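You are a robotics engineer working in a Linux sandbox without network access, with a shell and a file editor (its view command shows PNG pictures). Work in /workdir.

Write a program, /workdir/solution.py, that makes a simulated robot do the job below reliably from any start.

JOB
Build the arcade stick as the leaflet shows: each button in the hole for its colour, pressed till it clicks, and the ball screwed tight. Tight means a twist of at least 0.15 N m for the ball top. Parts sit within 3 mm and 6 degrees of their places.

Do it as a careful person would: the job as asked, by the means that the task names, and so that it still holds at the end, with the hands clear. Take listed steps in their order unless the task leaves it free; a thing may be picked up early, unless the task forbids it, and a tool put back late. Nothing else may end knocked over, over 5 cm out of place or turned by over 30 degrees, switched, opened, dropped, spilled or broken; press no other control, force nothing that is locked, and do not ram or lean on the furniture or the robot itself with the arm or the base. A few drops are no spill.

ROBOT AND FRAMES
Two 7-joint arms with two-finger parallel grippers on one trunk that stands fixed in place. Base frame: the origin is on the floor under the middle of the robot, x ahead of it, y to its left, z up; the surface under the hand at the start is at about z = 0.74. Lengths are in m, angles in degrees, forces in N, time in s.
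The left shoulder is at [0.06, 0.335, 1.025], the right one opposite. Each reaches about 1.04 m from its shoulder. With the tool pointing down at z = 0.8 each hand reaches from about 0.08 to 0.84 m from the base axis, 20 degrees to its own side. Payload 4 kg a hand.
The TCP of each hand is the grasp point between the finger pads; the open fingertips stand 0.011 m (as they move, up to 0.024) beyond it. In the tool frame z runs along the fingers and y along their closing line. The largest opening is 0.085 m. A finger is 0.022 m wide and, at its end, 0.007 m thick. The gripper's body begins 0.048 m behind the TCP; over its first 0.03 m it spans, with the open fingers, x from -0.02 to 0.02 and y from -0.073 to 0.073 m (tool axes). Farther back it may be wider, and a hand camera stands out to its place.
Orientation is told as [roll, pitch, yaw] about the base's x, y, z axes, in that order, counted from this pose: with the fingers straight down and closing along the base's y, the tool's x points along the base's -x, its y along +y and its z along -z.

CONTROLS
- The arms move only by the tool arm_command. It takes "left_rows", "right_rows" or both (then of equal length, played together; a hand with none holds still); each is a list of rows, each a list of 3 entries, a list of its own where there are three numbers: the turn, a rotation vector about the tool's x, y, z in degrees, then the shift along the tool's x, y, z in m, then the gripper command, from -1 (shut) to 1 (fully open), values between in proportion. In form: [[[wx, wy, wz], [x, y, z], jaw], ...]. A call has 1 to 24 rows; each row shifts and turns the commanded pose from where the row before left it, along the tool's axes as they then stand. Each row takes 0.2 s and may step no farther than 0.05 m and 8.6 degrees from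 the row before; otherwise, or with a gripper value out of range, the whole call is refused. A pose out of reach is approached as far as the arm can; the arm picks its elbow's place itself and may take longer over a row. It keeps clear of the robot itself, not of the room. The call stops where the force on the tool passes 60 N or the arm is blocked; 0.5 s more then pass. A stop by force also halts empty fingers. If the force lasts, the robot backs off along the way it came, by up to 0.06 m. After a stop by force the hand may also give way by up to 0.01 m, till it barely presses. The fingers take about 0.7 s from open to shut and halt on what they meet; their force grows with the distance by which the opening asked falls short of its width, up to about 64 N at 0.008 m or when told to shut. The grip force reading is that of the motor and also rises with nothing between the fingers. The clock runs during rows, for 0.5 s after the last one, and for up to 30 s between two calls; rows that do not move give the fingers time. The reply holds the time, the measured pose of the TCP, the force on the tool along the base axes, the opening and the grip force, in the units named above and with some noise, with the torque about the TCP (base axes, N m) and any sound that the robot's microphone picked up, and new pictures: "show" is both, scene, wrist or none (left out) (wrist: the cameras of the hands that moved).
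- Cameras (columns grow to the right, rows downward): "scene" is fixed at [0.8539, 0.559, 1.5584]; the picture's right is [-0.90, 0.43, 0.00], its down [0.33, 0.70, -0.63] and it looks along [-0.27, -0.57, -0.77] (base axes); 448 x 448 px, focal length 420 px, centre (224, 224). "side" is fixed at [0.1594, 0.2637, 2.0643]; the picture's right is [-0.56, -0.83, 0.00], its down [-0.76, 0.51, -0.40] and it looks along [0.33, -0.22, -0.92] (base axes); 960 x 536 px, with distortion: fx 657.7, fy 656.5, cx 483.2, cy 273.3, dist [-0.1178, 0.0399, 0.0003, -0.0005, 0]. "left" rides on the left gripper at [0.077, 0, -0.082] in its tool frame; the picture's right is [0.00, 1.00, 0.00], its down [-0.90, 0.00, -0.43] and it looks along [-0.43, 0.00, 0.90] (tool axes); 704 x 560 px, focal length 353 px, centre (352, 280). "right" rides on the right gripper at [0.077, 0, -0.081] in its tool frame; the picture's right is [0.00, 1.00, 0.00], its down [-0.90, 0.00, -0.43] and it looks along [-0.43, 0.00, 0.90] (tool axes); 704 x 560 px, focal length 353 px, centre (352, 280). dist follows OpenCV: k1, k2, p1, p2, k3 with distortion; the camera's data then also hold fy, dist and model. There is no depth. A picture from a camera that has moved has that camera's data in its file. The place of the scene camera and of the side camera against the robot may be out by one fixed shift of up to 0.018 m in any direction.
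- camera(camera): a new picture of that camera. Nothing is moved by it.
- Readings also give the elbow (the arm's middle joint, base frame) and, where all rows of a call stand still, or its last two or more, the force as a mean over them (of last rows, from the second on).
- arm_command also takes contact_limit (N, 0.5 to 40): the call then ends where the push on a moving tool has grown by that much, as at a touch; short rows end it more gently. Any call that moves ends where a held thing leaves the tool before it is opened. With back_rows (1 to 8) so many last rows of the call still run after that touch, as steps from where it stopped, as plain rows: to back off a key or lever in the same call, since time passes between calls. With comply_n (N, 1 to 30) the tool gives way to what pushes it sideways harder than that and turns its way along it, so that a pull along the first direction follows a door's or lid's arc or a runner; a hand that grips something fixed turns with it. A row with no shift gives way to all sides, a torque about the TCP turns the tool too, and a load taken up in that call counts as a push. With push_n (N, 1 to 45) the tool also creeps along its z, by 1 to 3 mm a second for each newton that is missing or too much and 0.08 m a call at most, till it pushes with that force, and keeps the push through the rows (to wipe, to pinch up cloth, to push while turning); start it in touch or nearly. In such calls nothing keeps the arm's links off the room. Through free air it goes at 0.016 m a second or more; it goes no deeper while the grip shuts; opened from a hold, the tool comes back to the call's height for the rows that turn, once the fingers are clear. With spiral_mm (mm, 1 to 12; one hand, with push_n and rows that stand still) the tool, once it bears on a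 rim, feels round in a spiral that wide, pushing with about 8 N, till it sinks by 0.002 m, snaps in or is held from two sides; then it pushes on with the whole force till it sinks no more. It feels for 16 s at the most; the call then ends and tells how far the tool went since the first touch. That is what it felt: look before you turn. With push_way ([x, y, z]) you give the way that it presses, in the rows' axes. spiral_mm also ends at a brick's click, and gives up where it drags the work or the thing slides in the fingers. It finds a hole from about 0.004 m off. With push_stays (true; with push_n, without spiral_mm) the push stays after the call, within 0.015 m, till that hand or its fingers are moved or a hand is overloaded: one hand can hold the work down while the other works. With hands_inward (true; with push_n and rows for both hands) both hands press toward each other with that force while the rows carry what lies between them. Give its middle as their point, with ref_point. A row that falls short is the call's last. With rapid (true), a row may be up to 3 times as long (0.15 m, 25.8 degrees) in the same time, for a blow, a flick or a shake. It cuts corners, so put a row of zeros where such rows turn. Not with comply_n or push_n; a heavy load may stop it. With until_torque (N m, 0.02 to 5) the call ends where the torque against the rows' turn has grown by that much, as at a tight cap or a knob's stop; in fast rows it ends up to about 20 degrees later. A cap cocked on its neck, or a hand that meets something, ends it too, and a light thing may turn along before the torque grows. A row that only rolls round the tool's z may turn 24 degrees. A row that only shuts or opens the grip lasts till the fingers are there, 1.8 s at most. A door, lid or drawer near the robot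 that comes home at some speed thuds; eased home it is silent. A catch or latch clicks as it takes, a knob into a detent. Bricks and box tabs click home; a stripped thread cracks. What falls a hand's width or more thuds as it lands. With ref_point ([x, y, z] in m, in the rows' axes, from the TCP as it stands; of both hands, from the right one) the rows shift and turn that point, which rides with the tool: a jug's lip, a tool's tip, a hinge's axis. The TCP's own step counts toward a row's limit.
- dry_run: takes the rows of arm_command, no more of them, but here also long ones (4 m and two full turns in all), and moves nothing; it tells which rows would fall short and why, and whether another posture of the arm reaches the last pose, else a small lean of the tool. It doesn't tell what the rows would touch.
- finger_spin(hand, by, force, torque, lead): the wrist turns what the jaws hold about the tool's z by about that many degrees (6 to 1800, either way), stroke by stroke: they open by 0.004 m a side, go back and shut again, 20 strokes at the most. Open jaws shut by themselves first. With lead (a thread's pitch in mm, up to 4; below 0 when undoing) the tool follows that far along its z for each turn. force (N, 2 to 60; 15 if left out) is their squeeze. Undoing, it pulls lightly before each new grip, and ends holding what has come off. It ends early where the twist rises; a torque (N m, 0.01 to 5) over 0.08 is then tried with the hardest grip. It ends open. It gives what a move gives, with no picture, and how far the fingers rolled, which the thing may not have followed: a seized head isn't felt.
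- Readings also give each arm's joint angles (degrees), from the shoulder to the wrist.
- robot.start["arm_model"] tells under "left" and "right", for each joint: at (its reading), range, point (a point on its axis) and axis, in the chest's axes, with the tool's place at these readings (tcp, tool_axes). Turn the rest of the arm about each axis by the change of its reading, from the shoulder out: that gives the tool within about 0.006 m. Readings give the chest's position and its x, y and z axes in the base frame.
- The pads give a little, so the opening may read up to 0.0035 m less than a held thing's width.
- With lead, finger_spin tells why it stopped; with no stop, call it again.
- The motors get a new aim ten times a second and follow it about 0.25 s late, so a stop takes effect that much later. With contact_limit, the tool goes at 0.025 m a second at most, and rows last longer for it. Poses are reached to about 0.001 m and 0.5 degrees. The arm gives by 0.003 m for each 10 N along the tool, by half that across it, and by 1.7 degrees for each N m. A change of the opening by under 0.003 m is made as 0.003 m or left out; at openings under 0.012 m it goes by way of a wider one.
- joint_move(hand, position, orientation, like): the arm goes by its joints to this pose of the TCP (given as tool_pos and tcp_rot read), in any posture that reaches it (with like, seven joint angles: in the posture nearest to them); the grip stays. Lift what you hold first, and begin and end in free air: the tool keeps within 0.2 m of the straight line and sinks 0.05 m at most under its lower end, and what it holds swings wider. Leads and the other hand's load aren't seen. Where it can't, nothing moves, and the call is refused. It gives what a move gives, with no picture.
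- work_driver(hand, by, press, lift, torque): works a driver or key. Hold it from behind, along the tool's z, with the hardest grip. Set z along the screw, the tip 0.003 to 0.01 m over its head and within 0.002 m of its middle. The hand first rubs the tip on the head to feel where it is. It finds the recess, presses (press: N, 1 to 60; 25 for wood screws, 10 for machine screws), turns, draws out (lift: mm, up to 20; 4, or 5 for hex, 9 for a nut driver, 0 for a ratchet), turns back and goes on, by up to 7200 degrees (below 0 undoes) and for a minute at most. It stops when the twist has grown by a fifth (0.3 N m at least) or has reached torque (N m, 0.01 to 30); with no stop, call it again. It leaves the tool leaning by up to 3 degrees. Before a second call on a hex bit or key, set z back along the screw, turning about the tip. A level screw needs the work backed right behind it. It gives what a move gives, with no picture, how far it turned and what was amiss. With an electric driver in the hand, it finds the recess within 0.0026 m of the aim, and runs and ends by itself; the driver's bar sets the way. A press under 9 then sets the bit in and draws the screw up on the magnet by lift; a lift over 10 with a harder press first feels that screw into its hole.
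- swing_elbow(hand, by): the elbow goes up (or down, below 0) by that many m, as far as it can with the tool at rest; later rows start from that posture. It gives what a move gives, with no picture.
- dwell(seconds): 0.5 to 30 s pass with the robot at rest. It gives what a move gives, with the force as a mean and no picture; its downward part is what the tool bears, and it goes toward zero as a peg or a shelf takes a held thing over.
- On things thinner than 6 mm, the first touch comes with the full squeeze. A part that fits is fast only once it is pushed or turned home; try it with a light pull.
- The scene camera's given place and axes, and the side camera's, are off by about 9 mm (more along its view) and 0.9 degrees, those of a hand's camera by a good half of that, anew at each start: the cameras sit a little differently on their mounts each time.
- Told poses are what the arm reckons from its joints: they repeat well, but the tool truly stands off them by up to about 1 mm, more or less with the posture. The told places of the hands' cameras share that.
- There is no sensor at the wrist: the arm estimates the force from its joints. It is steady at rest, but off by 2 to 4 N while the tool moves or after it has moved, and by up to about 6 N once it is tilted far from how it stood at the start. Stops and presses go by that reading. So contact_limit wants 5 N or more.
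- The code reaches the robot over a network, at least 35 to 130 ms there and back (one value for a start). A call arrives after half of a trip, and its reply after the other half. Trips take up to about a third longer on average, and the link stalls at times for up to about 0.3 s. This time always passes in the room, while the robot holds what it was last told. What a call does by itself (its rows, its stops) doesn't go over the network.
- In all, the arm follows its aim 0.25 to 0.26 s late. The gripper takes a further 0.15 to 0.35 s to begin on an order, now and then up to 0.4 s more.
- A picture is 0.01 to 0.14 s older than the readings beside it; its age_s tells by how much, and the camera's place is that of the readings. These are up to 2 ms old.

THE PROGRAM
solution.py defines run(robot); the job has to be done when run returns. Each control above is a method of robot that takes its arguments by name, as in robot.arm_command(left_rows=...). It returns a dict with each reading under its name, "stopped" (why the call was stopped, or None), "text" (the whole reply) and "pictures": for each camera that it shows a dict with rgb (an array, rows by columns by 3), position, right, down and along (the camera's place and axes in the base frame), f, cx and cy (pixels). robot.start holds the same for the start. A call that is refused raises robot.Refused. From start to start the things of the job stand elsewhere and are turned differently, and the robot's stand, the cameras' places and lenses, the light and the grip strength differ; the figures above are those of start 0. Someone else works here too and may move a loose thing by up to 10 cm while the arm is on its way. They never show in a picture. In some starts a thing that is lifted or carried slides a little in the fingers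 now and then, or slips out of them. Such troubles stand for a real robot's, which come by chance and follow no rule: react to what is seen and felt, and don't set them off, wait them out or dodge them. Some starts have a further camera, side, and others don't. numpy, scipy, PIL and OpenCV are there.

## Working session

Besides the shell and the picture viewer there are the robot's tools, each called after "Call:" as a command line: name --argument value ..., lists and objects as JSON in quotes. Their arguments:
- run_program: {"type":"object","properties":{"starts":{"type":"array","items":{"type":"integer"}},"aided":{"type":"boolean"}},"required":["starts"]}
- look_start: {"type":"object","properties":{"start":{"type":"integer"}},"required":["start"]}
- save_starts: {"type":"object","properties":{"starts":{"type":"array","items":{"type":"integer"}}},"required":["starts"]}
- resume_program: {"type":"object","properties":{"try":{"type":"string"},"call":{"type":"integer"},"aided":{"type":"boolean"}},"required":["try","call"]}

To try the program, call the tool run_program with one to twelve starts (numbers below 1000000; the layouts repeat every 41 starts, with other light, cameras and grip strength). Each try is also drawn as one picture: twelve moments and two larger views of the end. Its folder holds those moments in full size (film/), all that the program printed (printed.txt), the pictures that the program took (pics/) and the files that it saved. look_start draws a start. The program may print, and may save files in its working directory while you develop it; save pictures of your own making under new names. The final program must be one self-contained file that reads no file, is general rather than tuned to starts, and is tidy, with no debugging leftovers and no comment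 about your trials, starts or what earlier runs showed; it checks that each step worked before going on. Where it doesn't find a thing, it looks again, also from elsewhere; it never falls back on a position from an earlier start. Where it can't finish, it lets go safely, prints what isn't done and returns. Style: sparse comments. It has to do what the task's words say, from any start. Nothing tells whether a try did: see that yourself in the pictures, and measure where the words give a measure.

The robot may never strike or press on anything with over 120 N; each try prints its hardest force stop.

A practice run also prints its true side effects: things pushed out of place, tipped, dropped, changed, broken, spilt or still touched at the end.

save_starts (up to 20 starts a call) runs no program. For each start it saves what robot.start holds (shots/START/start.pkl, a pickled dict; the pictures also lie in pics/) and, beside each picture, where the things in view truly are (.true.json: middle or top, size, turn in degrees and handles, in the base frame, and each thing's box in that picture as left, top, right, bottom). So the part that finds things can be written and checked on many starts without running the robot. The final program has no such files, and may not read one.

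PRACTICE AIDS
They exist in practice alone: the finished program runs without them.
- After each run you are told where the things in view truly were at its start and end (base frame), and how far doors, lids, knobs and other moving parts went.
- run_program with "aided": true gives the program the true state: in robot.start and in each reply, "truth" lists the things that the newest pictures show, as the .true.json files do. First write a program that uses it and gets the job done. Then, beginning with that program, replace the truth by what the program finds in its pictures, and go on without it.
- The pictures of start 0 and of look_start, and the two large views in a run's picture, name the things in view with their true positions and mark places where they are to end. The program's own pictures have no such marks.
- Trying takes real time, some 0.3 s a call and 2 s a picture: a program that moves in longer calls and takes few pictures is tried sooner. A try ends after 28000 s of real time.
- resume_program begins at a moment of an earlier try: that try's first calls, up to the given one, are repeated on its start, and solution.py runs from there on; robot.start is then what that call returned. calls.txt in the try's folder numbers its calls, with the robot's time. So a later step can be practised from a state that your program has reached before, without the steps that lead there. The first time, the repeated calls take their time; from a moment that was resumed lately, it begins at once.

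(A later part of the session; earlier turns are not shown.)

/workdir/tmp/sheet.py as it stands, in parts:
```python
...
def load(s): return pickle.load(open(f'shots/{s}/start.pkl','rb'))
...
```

Call:
run_program --starts '[30015,30140,30225,30308,30432,30515,30640,30723,30809,30939,31025,31116]'

```text
start 30015: the program ran to its end; ended at 825 s after 666 calls; force stops 0; side effects: none; picture: runs/043_start30015/film.png
truly, at the start (base frame, m): arcade stick middle [0.562, -0.035, 0.785], turned -8.0 degrees; shaft sleeve middle [0.645, 0.355, 0.757], turned 90.0 degrees; dust washer middle [0.645, 0.295, 0.757], turned 90.0 degrees; arcade button middle [0.612, -0.36, 0.758], turned 89.0 degrees; arcade button middle [0.549, -0.229, 0.758], turned 89.0 degrees; arcade button middle [0.64, -0.221, 0.758], turned -134.0 degrees; arcade button middle [0.548, -0.294, 0.758], turned 89.0 degrees; arcade button middle [0.547, -0.359, 0.758], turned 89.0 degrees; arcade button middle [0.613, -0.295, 0.758], turned 89.0 degrees; arcade button middle [0.669, -0.358, 0.758], turned -10.0 degrees; arcade button middle [0.678, -0.296, 0.758], turned 89.0 degrees; small arcade button middle [0.565, 0.358, 0.758], turned 90.0 degrees; small arcade button middle [0.567, 0.251, 0.758], turned 37.0 degrees; ball top middle [0.679, 0.225, 0.761], turned -74.0 degrees; bottom letter boxes door middle [0.547, -0.606, 1.07], turned to 0.0 degrees (shut 0.0, open 105.0); button tray middle [0.613, -0.295, 0.744], turned -91.0 degrees
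truly, at the end (base frame, m): arcade stick middle [0.562, -0.035, 0.785], turned -8.0 degrees; shaft sleeve middle [0.474, -0.034, 0.808], turned 34.0 degrees; dust washer middle [0.474, -0.034, 0.796], turned 52.0 degrees; arcade button middle [0.559, -0.03, 0.791], turned 125.0 degrees; arcade button middle [0.593, -0.021, 0.791], turned 109.0 degrees; arcade button middle [0.549, -0.068, 0.791], turned -136.0 degrees; arcade button middle [0.584, -0.059, 0.791], turned 87.0 degrees; arcade button middle [0.629, -0.026, 0.791], turned -170.0 degrees; arcade button middle [0.664, -0.037, 0.791], turned 111.0 degrees; arcade button middle [0.619, -0.064, 0.791], turned 1.0 degrees; arcade button middle [0.654, -0.075, 0.791], turned 94.0 degrees; small arcade button middle [0.456, 0.056, 0.791], turned 52.0 degrees; small arcade button middle [0.495, 0.05, 0.791], turned 22.0 degrees; ball top middle [0.473, -0.034, 0.838], turned -134.0 degrees; bottom letter boxes door middle [0.547, -0.606, 1.07], turned to 0.0 degrees (shut 0.0, open 105.0); network plug middle [0.566, -0.438, 0.746], turned 90.0 degrees
truly, parts that move: bottom letter boxes door turns from 0 (shut) to 105 (open) degrees: 0 at the start, 0 to 0 on the way, 0 at the end
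The green button in hole 3: the right arm was stopped: stopped in row 4 (right hand): the held thing left the tool; the commanded pose is now the measured one.

start 30140: the program ran to its end; ended at 839 s after 661 calls; force stops 0; side effects: none; picture: runs/043_start30140/film.png
truly, at the start (base frame, m): arcade stick middle [0.676, 0.102, 0.785], turned -87.0 degrees; shaft sleeve middle [0.665, 0.457, 0.757], turned 94.0 degrees; dust washer middle [0.669, 0.397, 0.757], turned 94.0 degrees; arcade button middle [0.684, -0.214, 0.758], turned 86.0 degrees; arcade button middle [0.6, -0.125, 0.758], turned 90.0 degrees; arcade button middle [0.734, -0.107, 0.758], turned -42.0 degrees; arcade button middle [0.66, -0.275, 0.758], turned 149.0 degrees; arcade button middle [0.619, -0.179, 0.758], turned 131.0 degrees; arcade button middle [0.745, -0.243, 0.758], turned -88.0 degrees; arcade button middle [0.665, -0.125, 0.758], turned 90.0 degrees; arcade button middle [0.73, -0.19, 0.758], turned 90.0 degrees; small arcade button middle [0.585, 0.455, 0.758], turned 94.0 degrees; small arcade button middle [0.61, 0.411, 0.758], turned 94.0 degrees; ball top middle [0.625, 0.315, 0.761], turned 38.0 degrees; bottom letter boxes door middle [0.597, -0.506, 1.07], turned to 0.0 degrees (shut 0.0, open 105.0); lever parts tray middle [0.628, 0.4, 0.75], turned -86.0 degrees
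truly, at the end (base frame, m): arcade stick middle [0.676, 0.102, 0.785], turned -87.0 degrees; shaft sleeve middle [0.659, 0.189, 0.808], turned 74.0 degrees; dust washer middle [0.659, 0.189, 0.796], turned 79.0 degrees; arcade button middle [0.68, 0.106, 0.791], turned 112.0 degrees; arcade button middle [0.696, 0.074, 0.791], turned 71.0 degrees; arcade button middle [0.641, 0.108, 0.791], turned -26.0 degrees; arcade button middle [0.694, 0.002, 0.791], turned 118.0 degrees; arcade button middle [0.698, 0.038, 0.791], turned 100.0 degrees; arcade button middle [0.657, 0.076, 0.791], turned -87.0 degrees; arcade button middle [0.659, 0.04, 0.791], turned 43.0 degrees; arcade button middle [0.655, 0.003, 0.791], turned 48.0 degrees; small arcade button middle [0.743, 0.224, 0.791], turned 73.0 degrees; small arcade button middle [0.746, 0.184, 0.791], turned 74.0 degrees; ball top middle [0.659, 0.189, 0.838], turned -7.0 degrees; bottom letter boxes door middle [0.597, -0.506, 1.07], turned to 0.0 degrees (shut 0.0, open 105.0); network plug middle [0.616, -0.338, 0.746], turned 90.0 degrees
truly, parts that move: bottom letter boxes door turns from 0 (shut) to 105 (open) degrees: 0 at the start, 0 to 0 on the way, 0 at the end

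start 30225: the program ran to its end; ended at 886 s after 651 calls; force stops 0; side effects: none; picture: runs/043_start30225/film.png
truly, at the start (base frame, m): arcade stick middle [0.646, 0.067, 0.785], turned 147.0 degrees; shaft sleeve middle [0.686, 0.408, 0.757], turned 88.0 degrees; dust washer middle [0.684, 0.348, 0.757], turned 88.0 degrees; arcade button middle [0.665, -0.305, 0.758], turned 90.0 degrees; arcade button middle [0.6, -0.175, 0.758], turned 90.0 degrees; arcade button middle [0.715, -0.176, 0.758], turned 73.0 degrees; arcade button middle [0.6, -0.24, 0.758], turned 90.0 degrees; arcade button middle [0.6, -0.305, 0.758], turned 90.0 degrees; arcade button middle [0.728, -0.293, 0.758], turned 70.0 degrees; arcade button middle [0.668, -0.241, 0.758], turned 17.0 degrees; arcade button middle [0.73, -0.24, 0.758], turned 90.0 degrees; small arcade button middle [0.606, 0.413, 0.758], turned 88.0 degrees; small arcade button middle [0.707, 0.289, 0.758], turned 26.0 degrees; ball top middle [0.638, 0.292, 0.76], turned 92.0 degrees; bottom letter boxes door middle [0.597, -0.556, 1.07], turned to 0.0 degrees (shut 0.0, open 105.0); network plug middle [0.616, -0.388, 0.746], turned 90.0 degrees
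truly, at the end (base frame, m): arcade stick middle [0.646, 0.067, 0.785], turned 147.0 degrees; shaft sleeve middle [0.727, 0.03, 0.808], turned 69.0 degrees; dust washer middle [0.726, 0.03, 0.796], turned 65.0 degrees; arcade button middle [0.606, 0.118, 0.791], turned 121.0 degrees; arcade button middle [0.612, 0.068, 0.791], turned 109.0 degrees; arcade button middle [0.672, 0.092, 0.791], turned 95.0 degrees; arcade button middle [0.555, 0.112, 0.791], turned 90.0 degrees; arcade button middle [0.582, 0.088, 0.791], turned 110.0 degrees; arcade button middle [0.637, 0.098, 0.791], turned 102.0 degrees; arcade button middle [0.647, 0.062, 0.791], turned 43.0 degrees; arcade button middle [0.579, 0.143, 0.791], turned 102.0 degrees; small arcade button middle [0.705, -0.059, 0.791], turned 49.0 degrees; small arcade button middle [0.671, -0.037, 0.791], turned -1.0 degrees; ball top middle [0.726, 0.029, 0.838], turned 39.0 degrees; bottom letter boxes door middle [0.597, -0.556, 1.07], turned to 0.0 degrees (shut 0.0, open 105.0); network plug middle [0.616, -0.388, 0.746], turned 90.0 degrees
truly, parts that move: bottom letter boxes door turns from 0 (shut) to 105 (open) degrees: 0 at the start, 0 to 0 on the way, 0 at the end

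start 30308: the program ran to its end; ended at 843 s after 655 calls; force stops 0; side effects: none; picture: runs/043_start30308/film.png
truly, at the start (base frame, m): arcade stick middle [0.612, 0.072, 0.785], turned -158.0 degrees; shaft sleeve middle [0.707, 0.404, 0.757], turned 87.0 degrees; dust washer middle [0.704, 0.344, 0.757], turned 87.0 degrees; arcade button middle [0.716, -0.31, 0.758], turned 60.0 degrees; arcade button middle [0.6, -0.175, 0.758], turned 90.0 degrees; arcade button middle [0.654, -0.227, 0.758], turned -107.0 degrees; arcade button middle [0.6, -0.24, 0.758], turned 90.0 degrees; arcade button middle [0.6, -0.305, 0.758], turned 90.0 degrees; arcade button middle [0.646, -0.277, 0.758], turned 178.0 degrees; arcade button middle [0.665, -0.175, 0.758], turned 90.0 degrees; arcade button middle [0.748, -0.226, 0.758], turned 76.0 degrees; small arcade button middle [0.627, 0.411, 0.758], turned 87.0 degrees; small arcade button middle [0.646, 0.326, 0.758], turned -108.0 degrees; ball top middle [0.666, 0.271, 0.76], turned -25.0 degrees; bottom letter boxes door middle [0.597, -0.556, 1.07], turned to 0.0 degrees (shut 0.0, open 105.0); network plug middle [0.616, -0.388, 0.746], turned 90.0 degrees
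truly, at the end (base frame, m): arcade stick middle [0.612, 0.072, 0.785], turned -158.0 degrees; shaft sleeve middle [0.689, 0.116, 0.808], turned 76.0 degrees; dust washer middle [0.689, 0.115, 0.796], turned 68.0 degrees; arcade button middle [0.617, 0.069, 0.791], turned 95.0 degrees; arcade button middle [0.512, 0.061, 0.791], turned 119.0 degrees; arcade button middle [0.606, 0.107, 0.791], turned -49.0 degrees; arcade button middle [0.522, 0.023, 0.791], turned 122.0 degrees; arcade button middle [0.558, 0.031, 0.791], turned 124.0 degrees; arcade button middle [0.581, 0.082, 0.791], turned -148.0 degrees; arcade button middle [0.547, 0.069, 0.791], turned 115.0 degrees; arcade button middle [0.591, 0.044, 0.791], turned 98.0 degrees; small arcade button middle [0.749, 0.047, 0.791], turned 59.0 degrees; small arcade button middle [0.712, 0.032, 0.791], turned -131.0 degrees; ball top middle [0.689, 0.115, 0.838], turned -67.0 degrees; bottom letter boxes door middle [0.597, -0.556, 1.07], turned to 0.0 degrees (shut 0.0, open 105.0); network plug middle [0.616, -0.388, 0.746], turned 90.0 degrees
truly, parts that move: bottom letter boxes door turns from 0 (shut) to 105 (open) degrees: 0 at the start, 0 to 0 on the way, 0 at the end

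start 30432: the program ran to its end; ended at 844 s after 659 calls; force stops 0; side effects: none; picture: runs/043_start30432/film.png
truly, at the start (base frame, m): arcade stick middle [0.636, 0.088, 0.785], turned 6.0 degrees; shaft sleeve middle [0.709, 0.401, 0.757], turned 85.0 degrees; dust washer middle [0.704, 0.341, 0.757], turned 85.0 degrees; arcade button middle [0.664, -0.326, 0.758], turned 65.0 degrees; arcade button middle [0.6, -0.175, 0.758], turned 90.0 degrees; arcade button middle [0.735, -0.224, 0.758], turned 44.0 degrees; arcade button middle [0.6, -0.24, 0.758], turned 90.0 degrees; arcade button middle [0.6, -0.305, 0.758], turned 90.0 degrees; arcade button middle [0.665, -0.24, 0.758], turned 90.0 degrees; arcade button middle [0.691, -0.154, 0.758], turned -114.0 degrees; arcade button middle [0.741, -0.299, 0.758], turned 65.0 degrees; small arcade button middle [0.629, 0.41, 0.758], turned 85.0 degrees; small arcade button middle [0.625, 0.355, 0.758], turned 85.0 degrees; ball top middle [0.701, 0.272, 0.76], turned 52.0 degrees; button tray middle [0.665, -0.24, 0.744], turned -90.0 degrees; network plug middle [0.616, -0.388, 0.746], turned 90.0 degrees
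truly, at the end (base frame, m): arcade stick middle [0.636, 0.088, 0.785], turned 6.0 degrees; shaft sleeve middle [0.55, 0.066, 0.808], turned 57.0 degrees; dust washer middle [0.549, 0.065, 0.796], turned 57.0 degrees; arcade button middle [0.631, 0.091, 0.791], turned 100.0 degrees; arcade button middle [0.735, 0.071, 0.791], turned 100.0 degrees; arcade button middle [0.632, 0.052, 0.791], turned 58.0 degrees; arcade button middle [0.663, 0.07, 0.791], turned 104.0 degrees; arcade button middle [0.698, 0.113, 0.791], turned 122.0 degrees; arcade button middle [0.735, 0.111, 0.791], turned 114.0 degrees; arcade button middle [0.699, 0.073, 0.791], turned -109.0 degrees; arcade button middle [0.662, 0.109, 0.791], turned 98.0 degrees; small arcade button middle [0.51, 0.148, 0.791], turned 55.0 degrees; small arcade button middle [0.55, 0.153, 0.791], turned 64.0 degrees; ball top middle [0.549, 0.066, 0.838], turned -5.0 degrees; bottom letter boxes door middle [0.597, -0.556, 1.07], turned to 0.0 degrees (shut 0.0, open 105.0); network plug middle [0.616, -0.388, 0.746], turned 90.0 degrees
truly, parts that move: bottom letter boxes door turns from 0 (shut) to 105 (open) degrees: 0 at the start, 0 to 0 on the way, 0 at the end

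start 30515: the program ran to its end; ended at 883 s after 679 calls; force stops 0; side effects: none; picture: runs/043_start30515/film.png
truly, at the start (base frame, m): arcade stick middle [0.718, 0.061, 0.785], turned 99.0 degrees; shaft sleeve middle [0.695, 0.405, 0.757], turned 90.0 degrees; dust washer middle [0.695, 0.345, 0.757], turned 90.0 degrees; arcade button middle [0.659, -0.314, 0.758], turned 180.0 degrees; arcade button middle [0.603, -0.155, 0.758], turned 26.0 degrees; arcade button middle [0.719, -0.232, 0.758], turned 165.0 degrees; arcade button middle [0.608, -0.223, 0.758], turned -51.0 degrees; arcade button middle [0.6, -0.305, 0.758], turned 90.0 degrees; arcade button middle [0.665, -0.24, 0.758], turned 90.0 degrees; arcade button middle [0.665, -0.175, 0.758], turned 90.0 degrees; arcade button middle [0.721, -0.308, 0.758], turned 52.0 degrees; small arcade button middle [0.615, 0.408, 0.758], turned 90.0 degrees; small arcade button middle [0.615, 0.352, 0.758], turned 90.0 degrees; ball top middle [0.7, 0.282, 0.76], turned -123.0 degrees; bottom letter boxes door middle [0.597, -0.556, 1.07], turned to 0.0 degrees (shut 0.0, open 105.0); lever parts tray middle [0.655, 0.35, 0.75], turned -90.0 degrees
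truly, at the end (base frame, m): arcade stick middle [0.718, 0.061, 0.785], turned 99.0 degrees; shaft sleeve middle [0.744, -0.024, 0.808], turned 59.0 degrees; dust washer middle [0.743, -0.024, 0.796], turned 65.0 degrees; arcade button middle [0.715, 0.057, 0.791], turned -160.0 degrees; arcade button middle [0.729, 0.161, 0.791], turned 43.0 degrees; arcade button middle [0.754, 0.059, 0.791], turned -177.0 degrees; arcade button middle [0.69, 0.159, 0.791], turned -26.0 degrees; arcade button middle [0.69, 0.122, 0.791], turned 83.0 degrees; arcade button middle [0.735, 0.089, 0.791], turned 102.0 degrees; arcade button middle [0.729, 0.125, 0.791], turned 81.0 degrees; arcade button middle [0.696, 0.087, 0.791], turned 63.0 degrees; small arcade button middle [0.664, -0.067, 0.791], turned 49.0 degrees; small arcade button middle [0.657, -0.028, 0.791], turned 55.0 degrees; ball top middle [0.744, -0.024, 0.838], turned -175.0 degrees; bottom letter boxes door middle [0.597, -0.556, 1.07], turned to 0.0 degrees (shut 0.0, open 105.0); network plug middle [0.616, -0.388, 0.746], turned 90.0 degrees
truly, parts that move: bottom letter boxes door turns from 0 (shut) to 105 (open) degrees: 0 at the start, 0 to 0 on the way, 0 at the end

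start 30640: the program ran to its end; ended at 866 s after 679 calls; force stops 0; side effects: none; picture: runs/043_start30640/film.png
truly, at the start (base frame, m): arcade stick middle [0.651, 0.043, 0.785], turned 165.0 degrees; shaft sleeve middle [0.706, 0.408, 0.757], turned 90.0 degrees; dust washer middle [0.706, 0.348, 0.757], turned 90.0 degrees; arcade button middle [0.741, -0.313, 0.758], turned 176.0 degrees; arcade button middle [0.66, -0.293, 0.758], turned -54.0 degrees; arcade button middle [0.717, -0.17, 0.758], turned 0.0 degrees; arcade button middle [0.6, -0.24, 0.758], turned 90.0 degrees; arcade button middle [0.6, -0.305, 0.758], turned 90.0 degrees; arcade button middle [0.665, -0.24, 0.758], turned 90.0 degrees; arcade button middle [0.665, -0.175, 0.758], turned 90.0 degrees; arcade button middle [0.735, -0.254, 0.758], turned -126.0 degrees; small arcade button middle [0.626, 0.411, 0.758], turned 90.0 degrees; small arcade button middle [0.626, 0.355, 0.758], turned 90.0 degrees; ball top middle [0.678, 0.284, 0.76], turned 176.0 degrees; bottom letter boxes door middle [0.597, -0.556, 1.07], turned to 0.0 degrees (shut 0.0, open 105.0); button tray middle [0.665, -0.24, 0.744], turned -90.0 degrees
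truly, at the end (base frame, m): arcade stick middle [0.651, 0.044, 0.785], turned 165.0 degrees; shaft sleeve middle [0.739, 0.033, 0.808], turned 64.0 degrees; dust washer middle [0.739, 0.034, 0.796], turned 68.0 degrees; arcade button middle [0.654, 0.039, 0.791], turned -153.0 degrees; arcade button middle [0.564, 0.094, 0.791], turned -17.0 degrees; arcade button middle [0.668, 0.075, 0.791], turned 22.0 degrees; arcade button middle [0.55, 0.057, 0.791], turned 114.0 degrees; arcade button middle [0.584, 0.042, 0.791], turned 122.0 degrees; arcade button middle [0.632, 0.07, 0.791], turned 111.0 degrees; arcade button middle [0.597, 0.079, 0.791], turned 113.0 degrees; arcade button middle [0.618, 0.033, 0.791], turned -100.0 degrees; small arcade button middle [0.747, -0.058, 0.791], turned 53.0 degrees; small arcade button middle [0.708, -0.048, 0.791], turned 53.0 degrees; ball top middle [0.739, 0.033, 0.838], turned 125.0 degrees; bottom letter boxes door middle [0.597, -0.556, 1.07], turned to 0.0 degrees (shut 0.0, open 105.0); network plug middle [0.616, -0.388, 0.746], turned 90.0 degrees
truly, parts that move: bottom letter boxes door turns from 0 (shut) to 105 (open) degrees: 0 at the start, 0 to 0 on the way, 0 at the end

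start 30723: the program ran to its end; ended at 888 s after 672 calls; force stops 0; side effects: none; picture: runs/043_start30723/film.png
truly, at the start (base frame, m): arcade stick middle [0.727, 0.057, 0.785], turned -87.0 degrees; shaft sleeve middle [0.754, 0.4, 0.757], turned 89.0 degrees; dust washer middle [0.753, 0.34, 0.757], turned 89.0 degrees; arcade button middle [0.715, -0.305, 0.758], turned 90.0 degrees; arcade button middle [0.65, -0.175, 0.758], turned 90.0 degrees; arcade button middle [0.803, -0.151, 0.758], turned 146.0 degrees; arcade button middle [0.788, -0.302, 0.758], turned -46.0 degrees; arcade button middle [0.65, -0.305, 0.758], turned 90.0 degrees; arcade button middle [0.715, -0.24, 0.758], turned 90.0 degrees; arcade button middle [0.713, -0.163, 0.758], turned 60.0 degrees; arcade button middle [0.645, -0.247, 0.758], turned -142.0 degrees; small arcade button middle [0.674, 0.405, 0.758], turned 89.0 degrees; small arcade button middle [0.761, 0.267, 0.758], turned -147.0 degrees; ball top middle [0.685, 0.272, 0.761], turned -92.0 degrees; lever parts tray middle [0.713, 0.346, 0.75], turned -91.0 degrees; bottom letter boxes door middle [0.647, -0.556, 1.07], turned to 0.0 degrees (shut 0.0, open 105.0)
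truly, at the end (base frame, m): arcade stick middle [0.726, 0.057, 0.785], turned -87.0 degrees; shaft sleeve middle [0.71, 0.144, 0.808], turned 80.0 degrees; dust washer middle [0.71, 0.145, 0.796], turned 74.0 degrees; arcade button middle [0.73, 0.061, 0.791], turned 117.0 degrees; arcade button middle [0.705, -0.042, 0.791], turned 52.0 degrees; arcade button middle [0.691, 0.063, 0.791], turned 166.0 degrees; arcade button middle [0.744, -0.043, 0.791], turned -69.0 degrees; arcade button middle [0.748, -0.007, 0.791], turned 72.0 degrees; arcade button middle [0.707, 0.031, 0.791], turned 89.0 degrees; arcade button middle [0.709, -0.005, 0.791], turned 20.0 degrees; arcade button middle [0.746, 0.029, 0.791], turned -150.0 degrees; small arcade button middle [0.793, 0.179, 0.791], turned 70.0 degrees; small arcade button middle [0.796, 0.139, 0.791], turned -160.0 degrees; ball top middle [0.709, 0.144, 0.838], turned -131.0 degrees; bottom letter boxes door middle [0.647, -0.556, 1.07], turned to 0.0 degrees (shut 0.0, open 105.0); network plug middle [0.666, -0.388, 0.746], turned 90.0 degrees
truly, parts that move: bottom letter boxes door turns from 0 (shut) to 105 (open) degrees: 0 at the start, 0 to 0 on the way, 0 at the end
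The orange small button in hole 10: it is no longer where it was.

start 30809: the program ran to its end; ended at 905 s after 700 calls; force stops 0; side effects: none; picture: runs/043_start30809/film.png
truly, at the start (base frame, m): arcade stick middle [0.638, 0.067, 0.785], turned 162.0 degrees; shaft sleeve middle [0.695, 0.405, 0.757], turned 90.0 degrees; dust washer middle [0.695, 0.345, 0.757], turned 90.0 degrees; arcade button middle [0.698, -0.314, 0.758], turned -17.0 degrees; arcade button middle [0.6, -0.175, 0.758], turned 90.0 degrees; arcade button middle [0.73, -0.175, 0.758], turned 90.0 degrees; arcade button middle [0.6, -0.24, 0.758], turned 90.0 degrees; arcade button middle [0.6, -0.305, 0.758], turned 90.0 degrees; arcade button middle [0.665, -0.24, 0.758], turned 90.0 degrees; arcade button middle [0.665, -0.175, 0.758], turned 90.0 degrees; arcade button middle [0.721, -0.249, 0.758], turned -5.0 degrees; small arcade button middle [0.615, 0.408, 0.758], turned 90.0 degrees; small arcade button middle [0.712, 0.267, 0.758], turned 83.0 degrees; ball top middle [0.622, 0.265, 0.761], turned -180.0 degrees; bottom letter boxes door middle [0.597, -0.556, 1.07], turned to 0.0 degrees (shut 0.0, open 105.0); network plug middle [0.616, -0.388, 0.746], turned 90.0 degrees
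truly, at the end (base frame, m): arcade stick middle [0.638, 0.067, 0.785], turned 162.0 degrees; shaft sleeve middle [0.726, 0.051, 0.808], turned 66.0 degrees; dust washer middle [0.727, 0.051, 0.796], turned 68.0 degrees; arcade button middle [0.641, 0.062, 0.791], turned 17.0 degrees; arcade button middle [0.605, 0.059, 0.791], turned 113.0 degrees; arcade button middle [0.657, 0.098, 0.791], turned 115.0 degrees; arcade button middle [0.621, 0.095, 0.791], turned 77.0 degrees; arcade button middle [0.571, 0.07, 0.791], turned 120.0 degrees; arcade button middle [0.539, 0.087, 0.791], turned 107.0 degrees; arcade button middle [0.587, 0.106, 0.791], turned 118.0 degrees; arcade button middle [0.555, 0.123, 0.791], turned 26.0 degrees; small arcade button middle [0.727, -0.04, 0.791], turned 52.0 degrees; small arcade button middle [0.689, -0.028, 0.791], turned 60.0 degrees; ball top middle [0.726, 0.051, 0.838], turned 136.0 degrees; bottom letter boxes door middle [0.597, -0.556, 1.07], turned to 0.0 degrees (shut 0.0, open 105.0); network plug middle [0.616, -0.388, 0.746], turned 90.0 degrees
truly, parts that move: bottom letter boxes door turns from 0 (shut) to 105 (open) degrees: 0 at the start, 0 to 0 on the way, 0 at the end
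The orange small button in hole 10: the left arm fell short.
The orange small button in hole 10: it is no longer where it was.

start 30939: the program ran to its end; ended at 844 s after 659 calls; force stops 0; side effects: none; picture: runs/043_start30939/film.png
truly, at the start (base frame, m): arcade stick middle [0.7, 0.106, 0.785], turned -98.0 degrees; shaft sleeve middle [0.695, 0.455, 0.757], turned 90.0 degrees; dust washer middle [0.695, 0.395, 0.757], turned 90.0 degrees; arcade button middle [0.651, -0.257, 0.758], turned -171.0 degrees; arcade button middle [0.635, -0.116, 0.758], turned 123.0 degrees; arcade button middle [0.74, -0.106, 0.758], turned -70.0 degrees; arcade button middle [0.748, -0.242, 0.758], turned 18.0 degrees; arcade button middle [0.6, -0.255, 0.758], turned 90.0 degrees; arcade button middle [0.665, -0.19, 0.758], turned 90.0 degrees; arcade button middle [0.6, -0.173, 0.758], turned 88.0 degrees; arcade button middle [0.73, -0.19, 0.758], turned 90.0 degrees; small arcade button middle [0.615, 0.458, 0.758], turned 90.0 degrees; small arcade button middle [0.615, 0.402, 0.758], turned 90.0 degrees; ball top middle [0.727, 0.316, 0.761], turned -40.0 degrees; bottom letter boxes door middle [0.597, -0.506, 1.07], turned to 0.0 degrees (shut 0.0, open 105.0); button tray middle [0.665, -0.19, 0.744], turned -90.0 degrees
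truly, at the end (base frame, m): arcade stick middle [0.701, 0.106, 0.785], turned -98.0 degrees; shaft sleeve middle [0.701, 0.195, 0.808], turned 75.0 degrees; dust washer middle [0.702, 0.195, 0.796], turned 74.0 degrees; arcade button middle [0.705, 0.11, 0.791], turned -142.0 degrees; arcade button middle [0.66, 0.014, 0.791], turned 62.0 degrees; arcade button middle [0.667, 0.119, 0.791], turned -47.0 degrees; arcade button middle [0.676, 0.084, 0.791], turned 3.0 degrees; arcade button middle [0.709, 0.039, 0.791], turned 60.0 degrees; arcade button middle [0.698, 0.004, 0.791], turned 106.0 degrees; arcade button middle [0.671, 0.049, 0.791], turned 102.0 degrees; arcade button middle [0.714, 0.075, 0.791], turned 74.0 degrees; small arcade button middle [0.79, 0.213, 0.791], turned 69.0 degrees; small arcade button middle [0.785, 0.173, 0.791], turned 70.0 degrees; ball top middle [0.701, 0.195, 0.838], turned -84.0 degrees; bottom letter boxes door middle [0.597, -0.506, 1.07], turned to 0.0 degrees (shut 0.0, open 105.0); network plug middle [0.616, -0.382, 0.746], turned 90.0 degrees
truly, parts that move: bottom letter boxes door turns from 0 (shut) to 105 (open) degrees: 0 at the start, 0 to 0 on the way, 0 at the end
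The blue button in hole 1: it is no longer where it was.

start 31025: the program ran to its end; ended at 878 s after 662 calls; force stops 0; side effects: none; picture: runs/043_start31025/film.png
truly, at the start (base frame, m): arcade stick middle [0.656, 0.08, 0.785], turned -178.0 degrees; shaft sleeve middle [0.745, 0.405, 0.757], turned 90.0 degrees; dust washer middle [0.745, 0.345, 0.757], turned 90.0 degrees; arcade button middle [0.733, -0.224, 0.758], turned -13.0 degrees; arcade button middle [0.72, -0.294, 0.758], turned -42.0 degrees; arcade button middle [0.793, -0.152, 0.758], turned -151.0 degrees; arcade button middle [0.649, -0.222, 0.758], turned 83.0 degrees; arcade button middle [0.65, -0.305, 0.758], turned 90.0 degrees; arcade button middle [0.791, -0.21, 0.758], turned -162.0 degrees; arcade button middle [0.665, -0.15, 0.758], turned -2.0 degrees; arcade button middle [0.794, -0.272, 0.758], turned 0.0 degrees; small arcade button middle [0.665, 0.408, 0.758], turned 90.0 degrees; small arcade button middle [0.665, 0.352, 0.758], turned 90.0 degrees; ball top middle [0.686, 0.269, 0.76], turned 73.0 degrees; bottom letter boxes door middle [0.647, -0.556, 1.07], turned to 0.0 degrees (shut 0.0, open 105.0); lever parts tray middle [0.705, 0.35, 0.75], turned -90.0 degrees
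truly, at the end (base frame, m): arcade stick middle [0.656, 0.08, 0.785], turned -178.0 degrees; shaft sleeve middle [0.744, 0.095, 0.808], turned 65.0 degrees; dust washer middle [0.744, 0.095, 0.796], turned 72.0 degrees; arcade button middle [0.661, 0.076, 0.791], turned 11.0 degrees; arcade button middle [0.628, 0.061, 0.791], turned -12.0 degrees; arcade button middle [0.663, 0.115, 0.791], turned -148.0 degrees; arcade button middle [0.556, 0.064, 0.791], turned 111.0 degrees; arcade button middle [0.592, 0.059, 0.791], turned 124.0 degrees; arcade button middle [0.631, 0.1, 0.791], turned -160.0 degrees; arcade button middle [0.595, 0.098, 0.791], turned -1.0 degrees; arcade button middle [0.558, 0.103, 0.791], turned -35.0 degrees; small arcade button middle [0.777, 0.011, 0.791], turned 59.0 degrees; small arcade button middle [0.737, 0.009, 0.791], turned 64.0 degrees; ball top middle [0.744, 0.095, 0.838], turned 30.0 degrees; bottom letter boxes door middle [0.647, -0.556, 1.07], turned to 0.0 degrees (shut 0.0, open 105.0); network plug middle [0.666, -0.388, 0.746], turned 90.0 degrees
truly, parts that move: bottom letter boxes door turns from 0 (shut) to 105 (open) degrees: 0 at the start, 0 to 0 on the way, 0 at the end

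start 31116: the program ran to its end; ended at 845 s after 655 calls; force stops 0; side effects: none; picture: runs/043_start31116/film.png
truly, at the start (base frame, m): arcade stick middle [0.646, 0.096, 0.785], turned 6.0 degrees; shaft sleeve middle [0.695, 0.455, 0.757], turned 90.0 degrees; dust washer middle [0.695, 0.395, 0.757], turned 90.0 degrees; arcade button middle [0.681, -0.276, 0.758], turned 74.0 degrees; arcade button middle [0.6, -0.125, 0.758], turned 90.0 degrees; arcade button middle [0.752, -0.113, 0.758], turned -143.0 degrees; arcade button middle [0.6, -0.19, 0.758], turned 90.0 degrees; arcade button middle [0.61, -0.239, 0.758], turned -9.0 degrees; arcade button middle [0.665, -0.19, 0.758], turned 90.0 degrees; arcade button middle [0.665, -0.125, 0.758], turned 90.0 degrees; arcade button middle [0.742, -0.247, 0.758], turned 10.0 degrees; small arcade button middle [0.615, 0.458, 0.758], turned 90.0 degrees; small arcade button middle [0.626, 0.406, 0.758], turned 172.0 degrees; ball top middle [0.635, 0.34, 0.76], turned 90.0 degrees; lever parts tray middle [0.655, 0.4, 0.75], turned -90.0 degrees; bottom letter boxes door middle [0.597, -0.506, 1.07], turned to 0.0 degrees (shut 0.0, open 105.0)
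truly, at the end (base frame, m): arcade stick middle [0.646, 0.096, 0.785], turned 6.0 degrees; shaft sleeve middle [0.56, 0.075, 0.808], turned 48.0 degrees; dust washer middle [0.56, 0.074, 0.796], turned 61.0 degrees; arcade button middle [0.709, 0.082, 0.791], turned 90.0 degrees; arcade button middle [0.745, 0.08, 0.791], turned 100.0 degrees; arcade button middle [0.709, 0.121, 0.791], turned -124.0 degrees; arcade button middle [0.673, 0.078, 0.791], turned 101.0 degrees; arcade button middle [0.642, 0.061, 0.791], turned 20.0 degrees; arcade button middle [0.745, 0.119, 0.791], turned 111.0 degrees; arcade button middle [0.641, 0.1, 0.791], turned 108.0 degrees; arcade button middle [0.673, 0.117, 0.791], turned 41.0 degrees; small arcade button middle [0.521, 0.157, 0.791], turned 56.0 degrees; small arcade button middle [0.56, 0.162, 0.791], turned 144.0 degrees; ball top middle [0.56, 0.075, 0.838], turned 34.0 degrees; bottom letter boxes door middle [0.597, -0.506, 1.07], turned to 0.0 degrees (shut 0.0, open 105.0); network plug middle [0.616, -0.338, 0.746], turned 90.0 degrees
truly, parts that move: bottom letter boxes door turns from 0 (shut) to 105 (open) degrees: 0 at the start, 0 to 0 on the way, 0 at the end
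```

```bash
cd /workdir; python - <<'E'
import glob,json,collections
c=collections.defaultdict(set)
for f in glob.glob('shots/*/pics/*.true.json'):
    s=int(f.split('/')[1]); P=[tuple(t['centre'][:2]) for t in json.load(open(f))['things'] if t['name']=='network plug']
    if s%41 in (25,12,5,38) and P: c[s%41].add(tuple(sorted(P)))
for k in c: print(k,c[k])
E
sed -n '1,3p;62,112p' runs/043_start30809/calls.txt | cut -c1-150
python - <<'E'
import glob,cv2,numpy as np
t=[]
for d in sorted(glob.glob('/workdir/runs/043_start*')):
    pair=[cv2.resize(cv2.imread(sorted(glob.glob(d+f'/pics/*_{h}.png'))[-1]),(330,262),interpolation=cv2.INTER_AREA) for h in ('left','right')]
    im=np.hstack(pair); cv2.putText(im,d.split('start')[1],(5,22),0,0.8,(255,0,255),2); t.append(im)
cv2.imwrite('/workdir/tmp/a.png',np.vstack([np.hstack(t[i:i+3]) for i in range(0,12,3)]))
E
```

```text
5 {((0.616, -0.338),)}
25 {((0.616, -0.338),)}
38 {((0.616, -0.338),)}
12 {((0.666, -0.338),)}
1 1.1 s arm_command
2 4.2 s swing_elbow
3 5.5 s arm_command
62 71.5 s camera
63 72.4 s arm_command
64 73.2 s arm_command
65 73.9 s arm_command
66 75.3 s arm_command
67 76.3 s arm_command
68 76.3 s camera
69 77.7 s arm_command
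70 79.2 s arm_command
71 80.5 s arm_command
72 81.4 s arm_command
73 81.5 s camera
74 82.8 s arm_command
75 85.1 s arm_command
76 86.0 s arm_command
77 87.0 s arm_command
78 88.0 s arm_command
79 89.0 s arm_command
80 89.9 s arm_command
81 90.9 s arm_command
82 92.9 s arm_command
83 94.4 s arm_command
84 97.5 s arm_command
85 99.2 s arm_command
86 99.3 s camera
87 101.4 s arm_command
88 102.4 s arm_command
89 102.5 s camera
90 106.0 s arm_command
91 107.0 s arm_command
92 107.1 s camera
93 108.0 s arm_command
94 109.8 s arm_command
95 111.2 s arm_command
96 112.5 s arm_command
97 113.9 s arm_command
98 116.1 s arm_command
99 117.1 s arm_command
100 117.1 s camera
101 118.5 s arm_command
102 119.4 s arm_command
103 119.5 s camera
104 120.5 s arm_command
105 121.3 s arm_command
106 122.0 s arm_command
107 123.4 s arm_command
108 124.7 s arm_command
109 130.8 s arm_command
110 131.8 s arm_command
111 131.8 s camera
112 133.0 s arm_command
```

View /workdir/tmp/a.png

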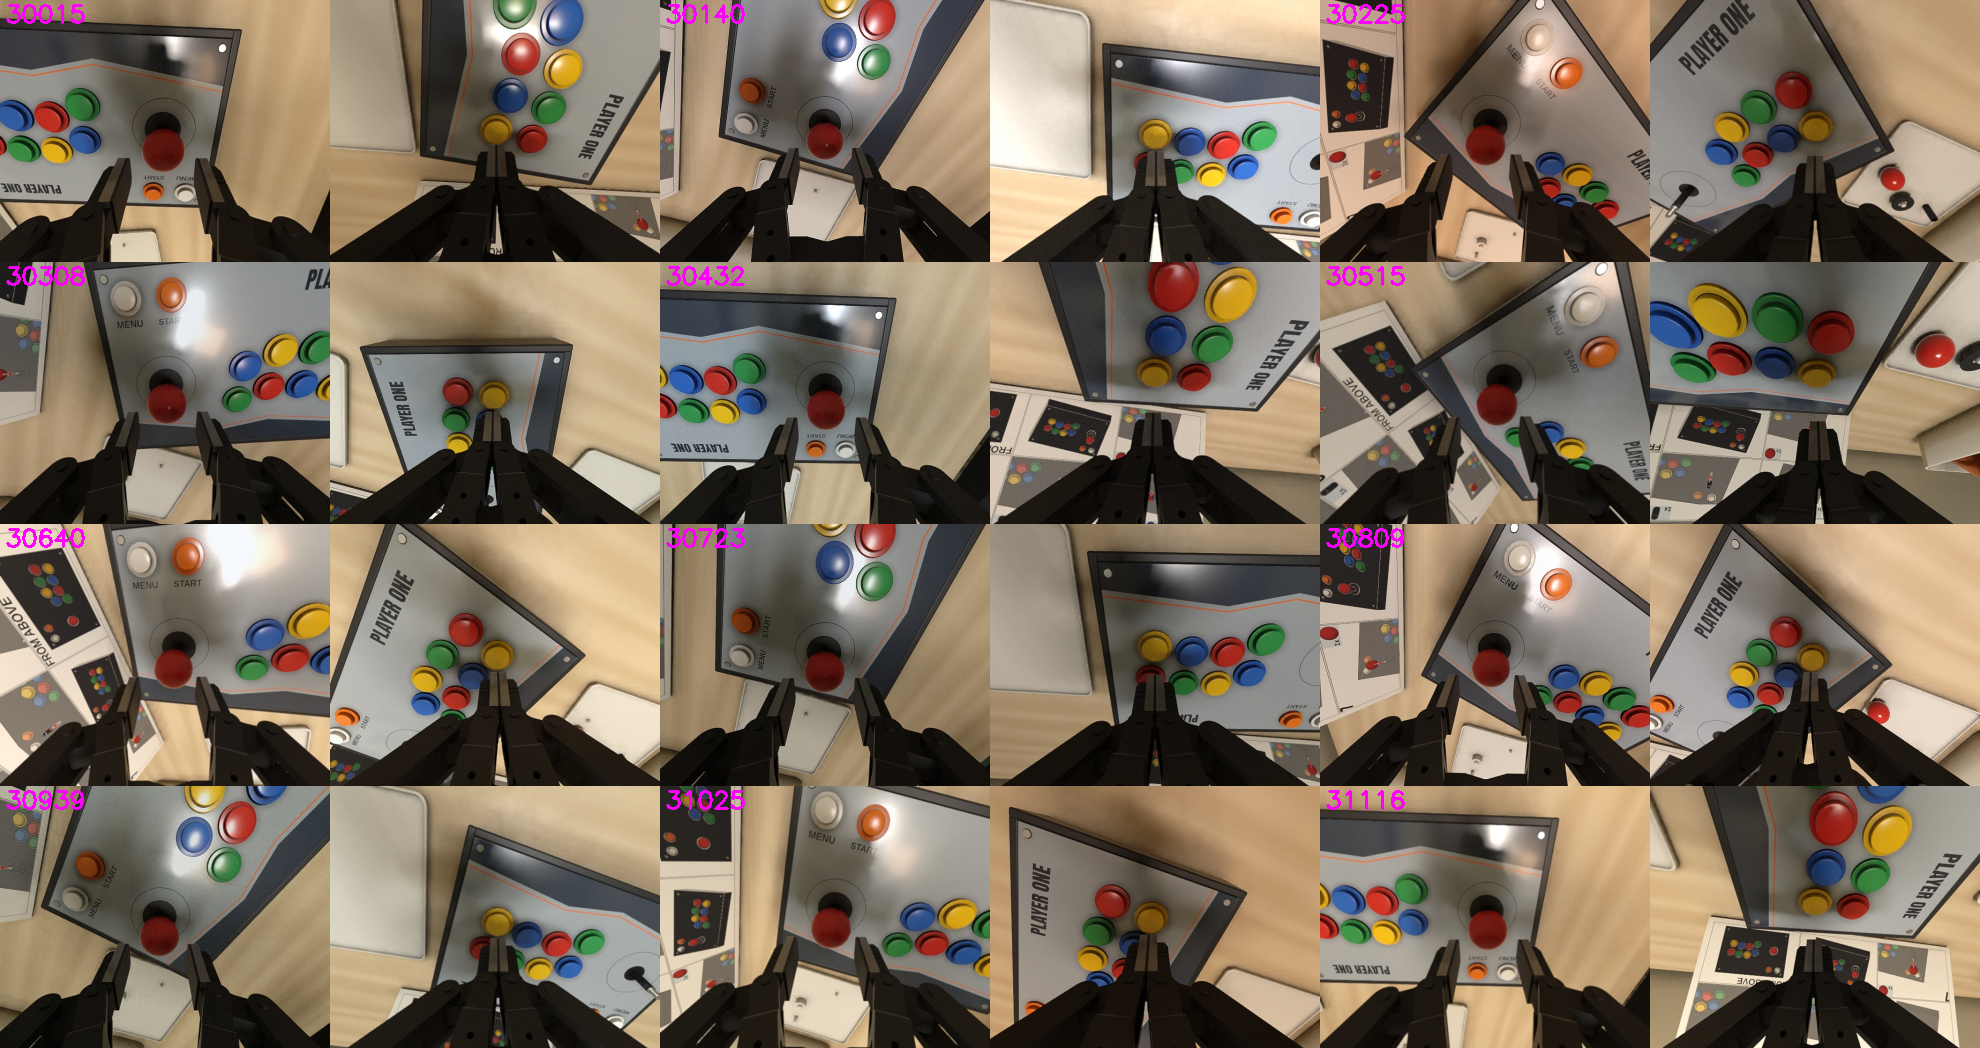

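```bash
cd /workdir && cmp solution.py tmp/solution_043.py && echo same && wc -l solution.py && ls && ls -d */ | head -50
```

```text
same
1377 solution.py
__pycache__
build.sh
lib0.py
pics
runs
shots
solution.py
src
start0
tmp
__pycache__/
pics/
runs/
shots/
src/
start0/
tmp/
```

```bash
cd /workdir && find . -maxdepth 2 -name '043*' | sort && for d in $(find . -maxdepth 2 -name '043*30809*' -o -maxdepth 2 -name '043*30939*'); do echo == $d; ls $d; cat $d/printed.txt; done
```

```text
./runs/043_start30015
./runs/043_start30140
./runs/043_start30225
./runs/043_start30308
./runs/043_start30432
./runs/043_start30515
./runs/043_start30640
./runs/043_start30723
./runs/043_start30809
./runs/043_start30939
./runs/043_start31025
./runs/043_start31116
== ./runs/043_start30939
calls.txt
film
film.png
pics
printed.txt
solution.py
The blue button in hole 1: it is no longer where it was.
== ./runs/043_start30809
calls.txt
film
film.png
pics
printed.txt
solution.py
The orange small button in hole 10: the left arm fell short.
The orange small button in hole 10: it is no longer where it was.
```

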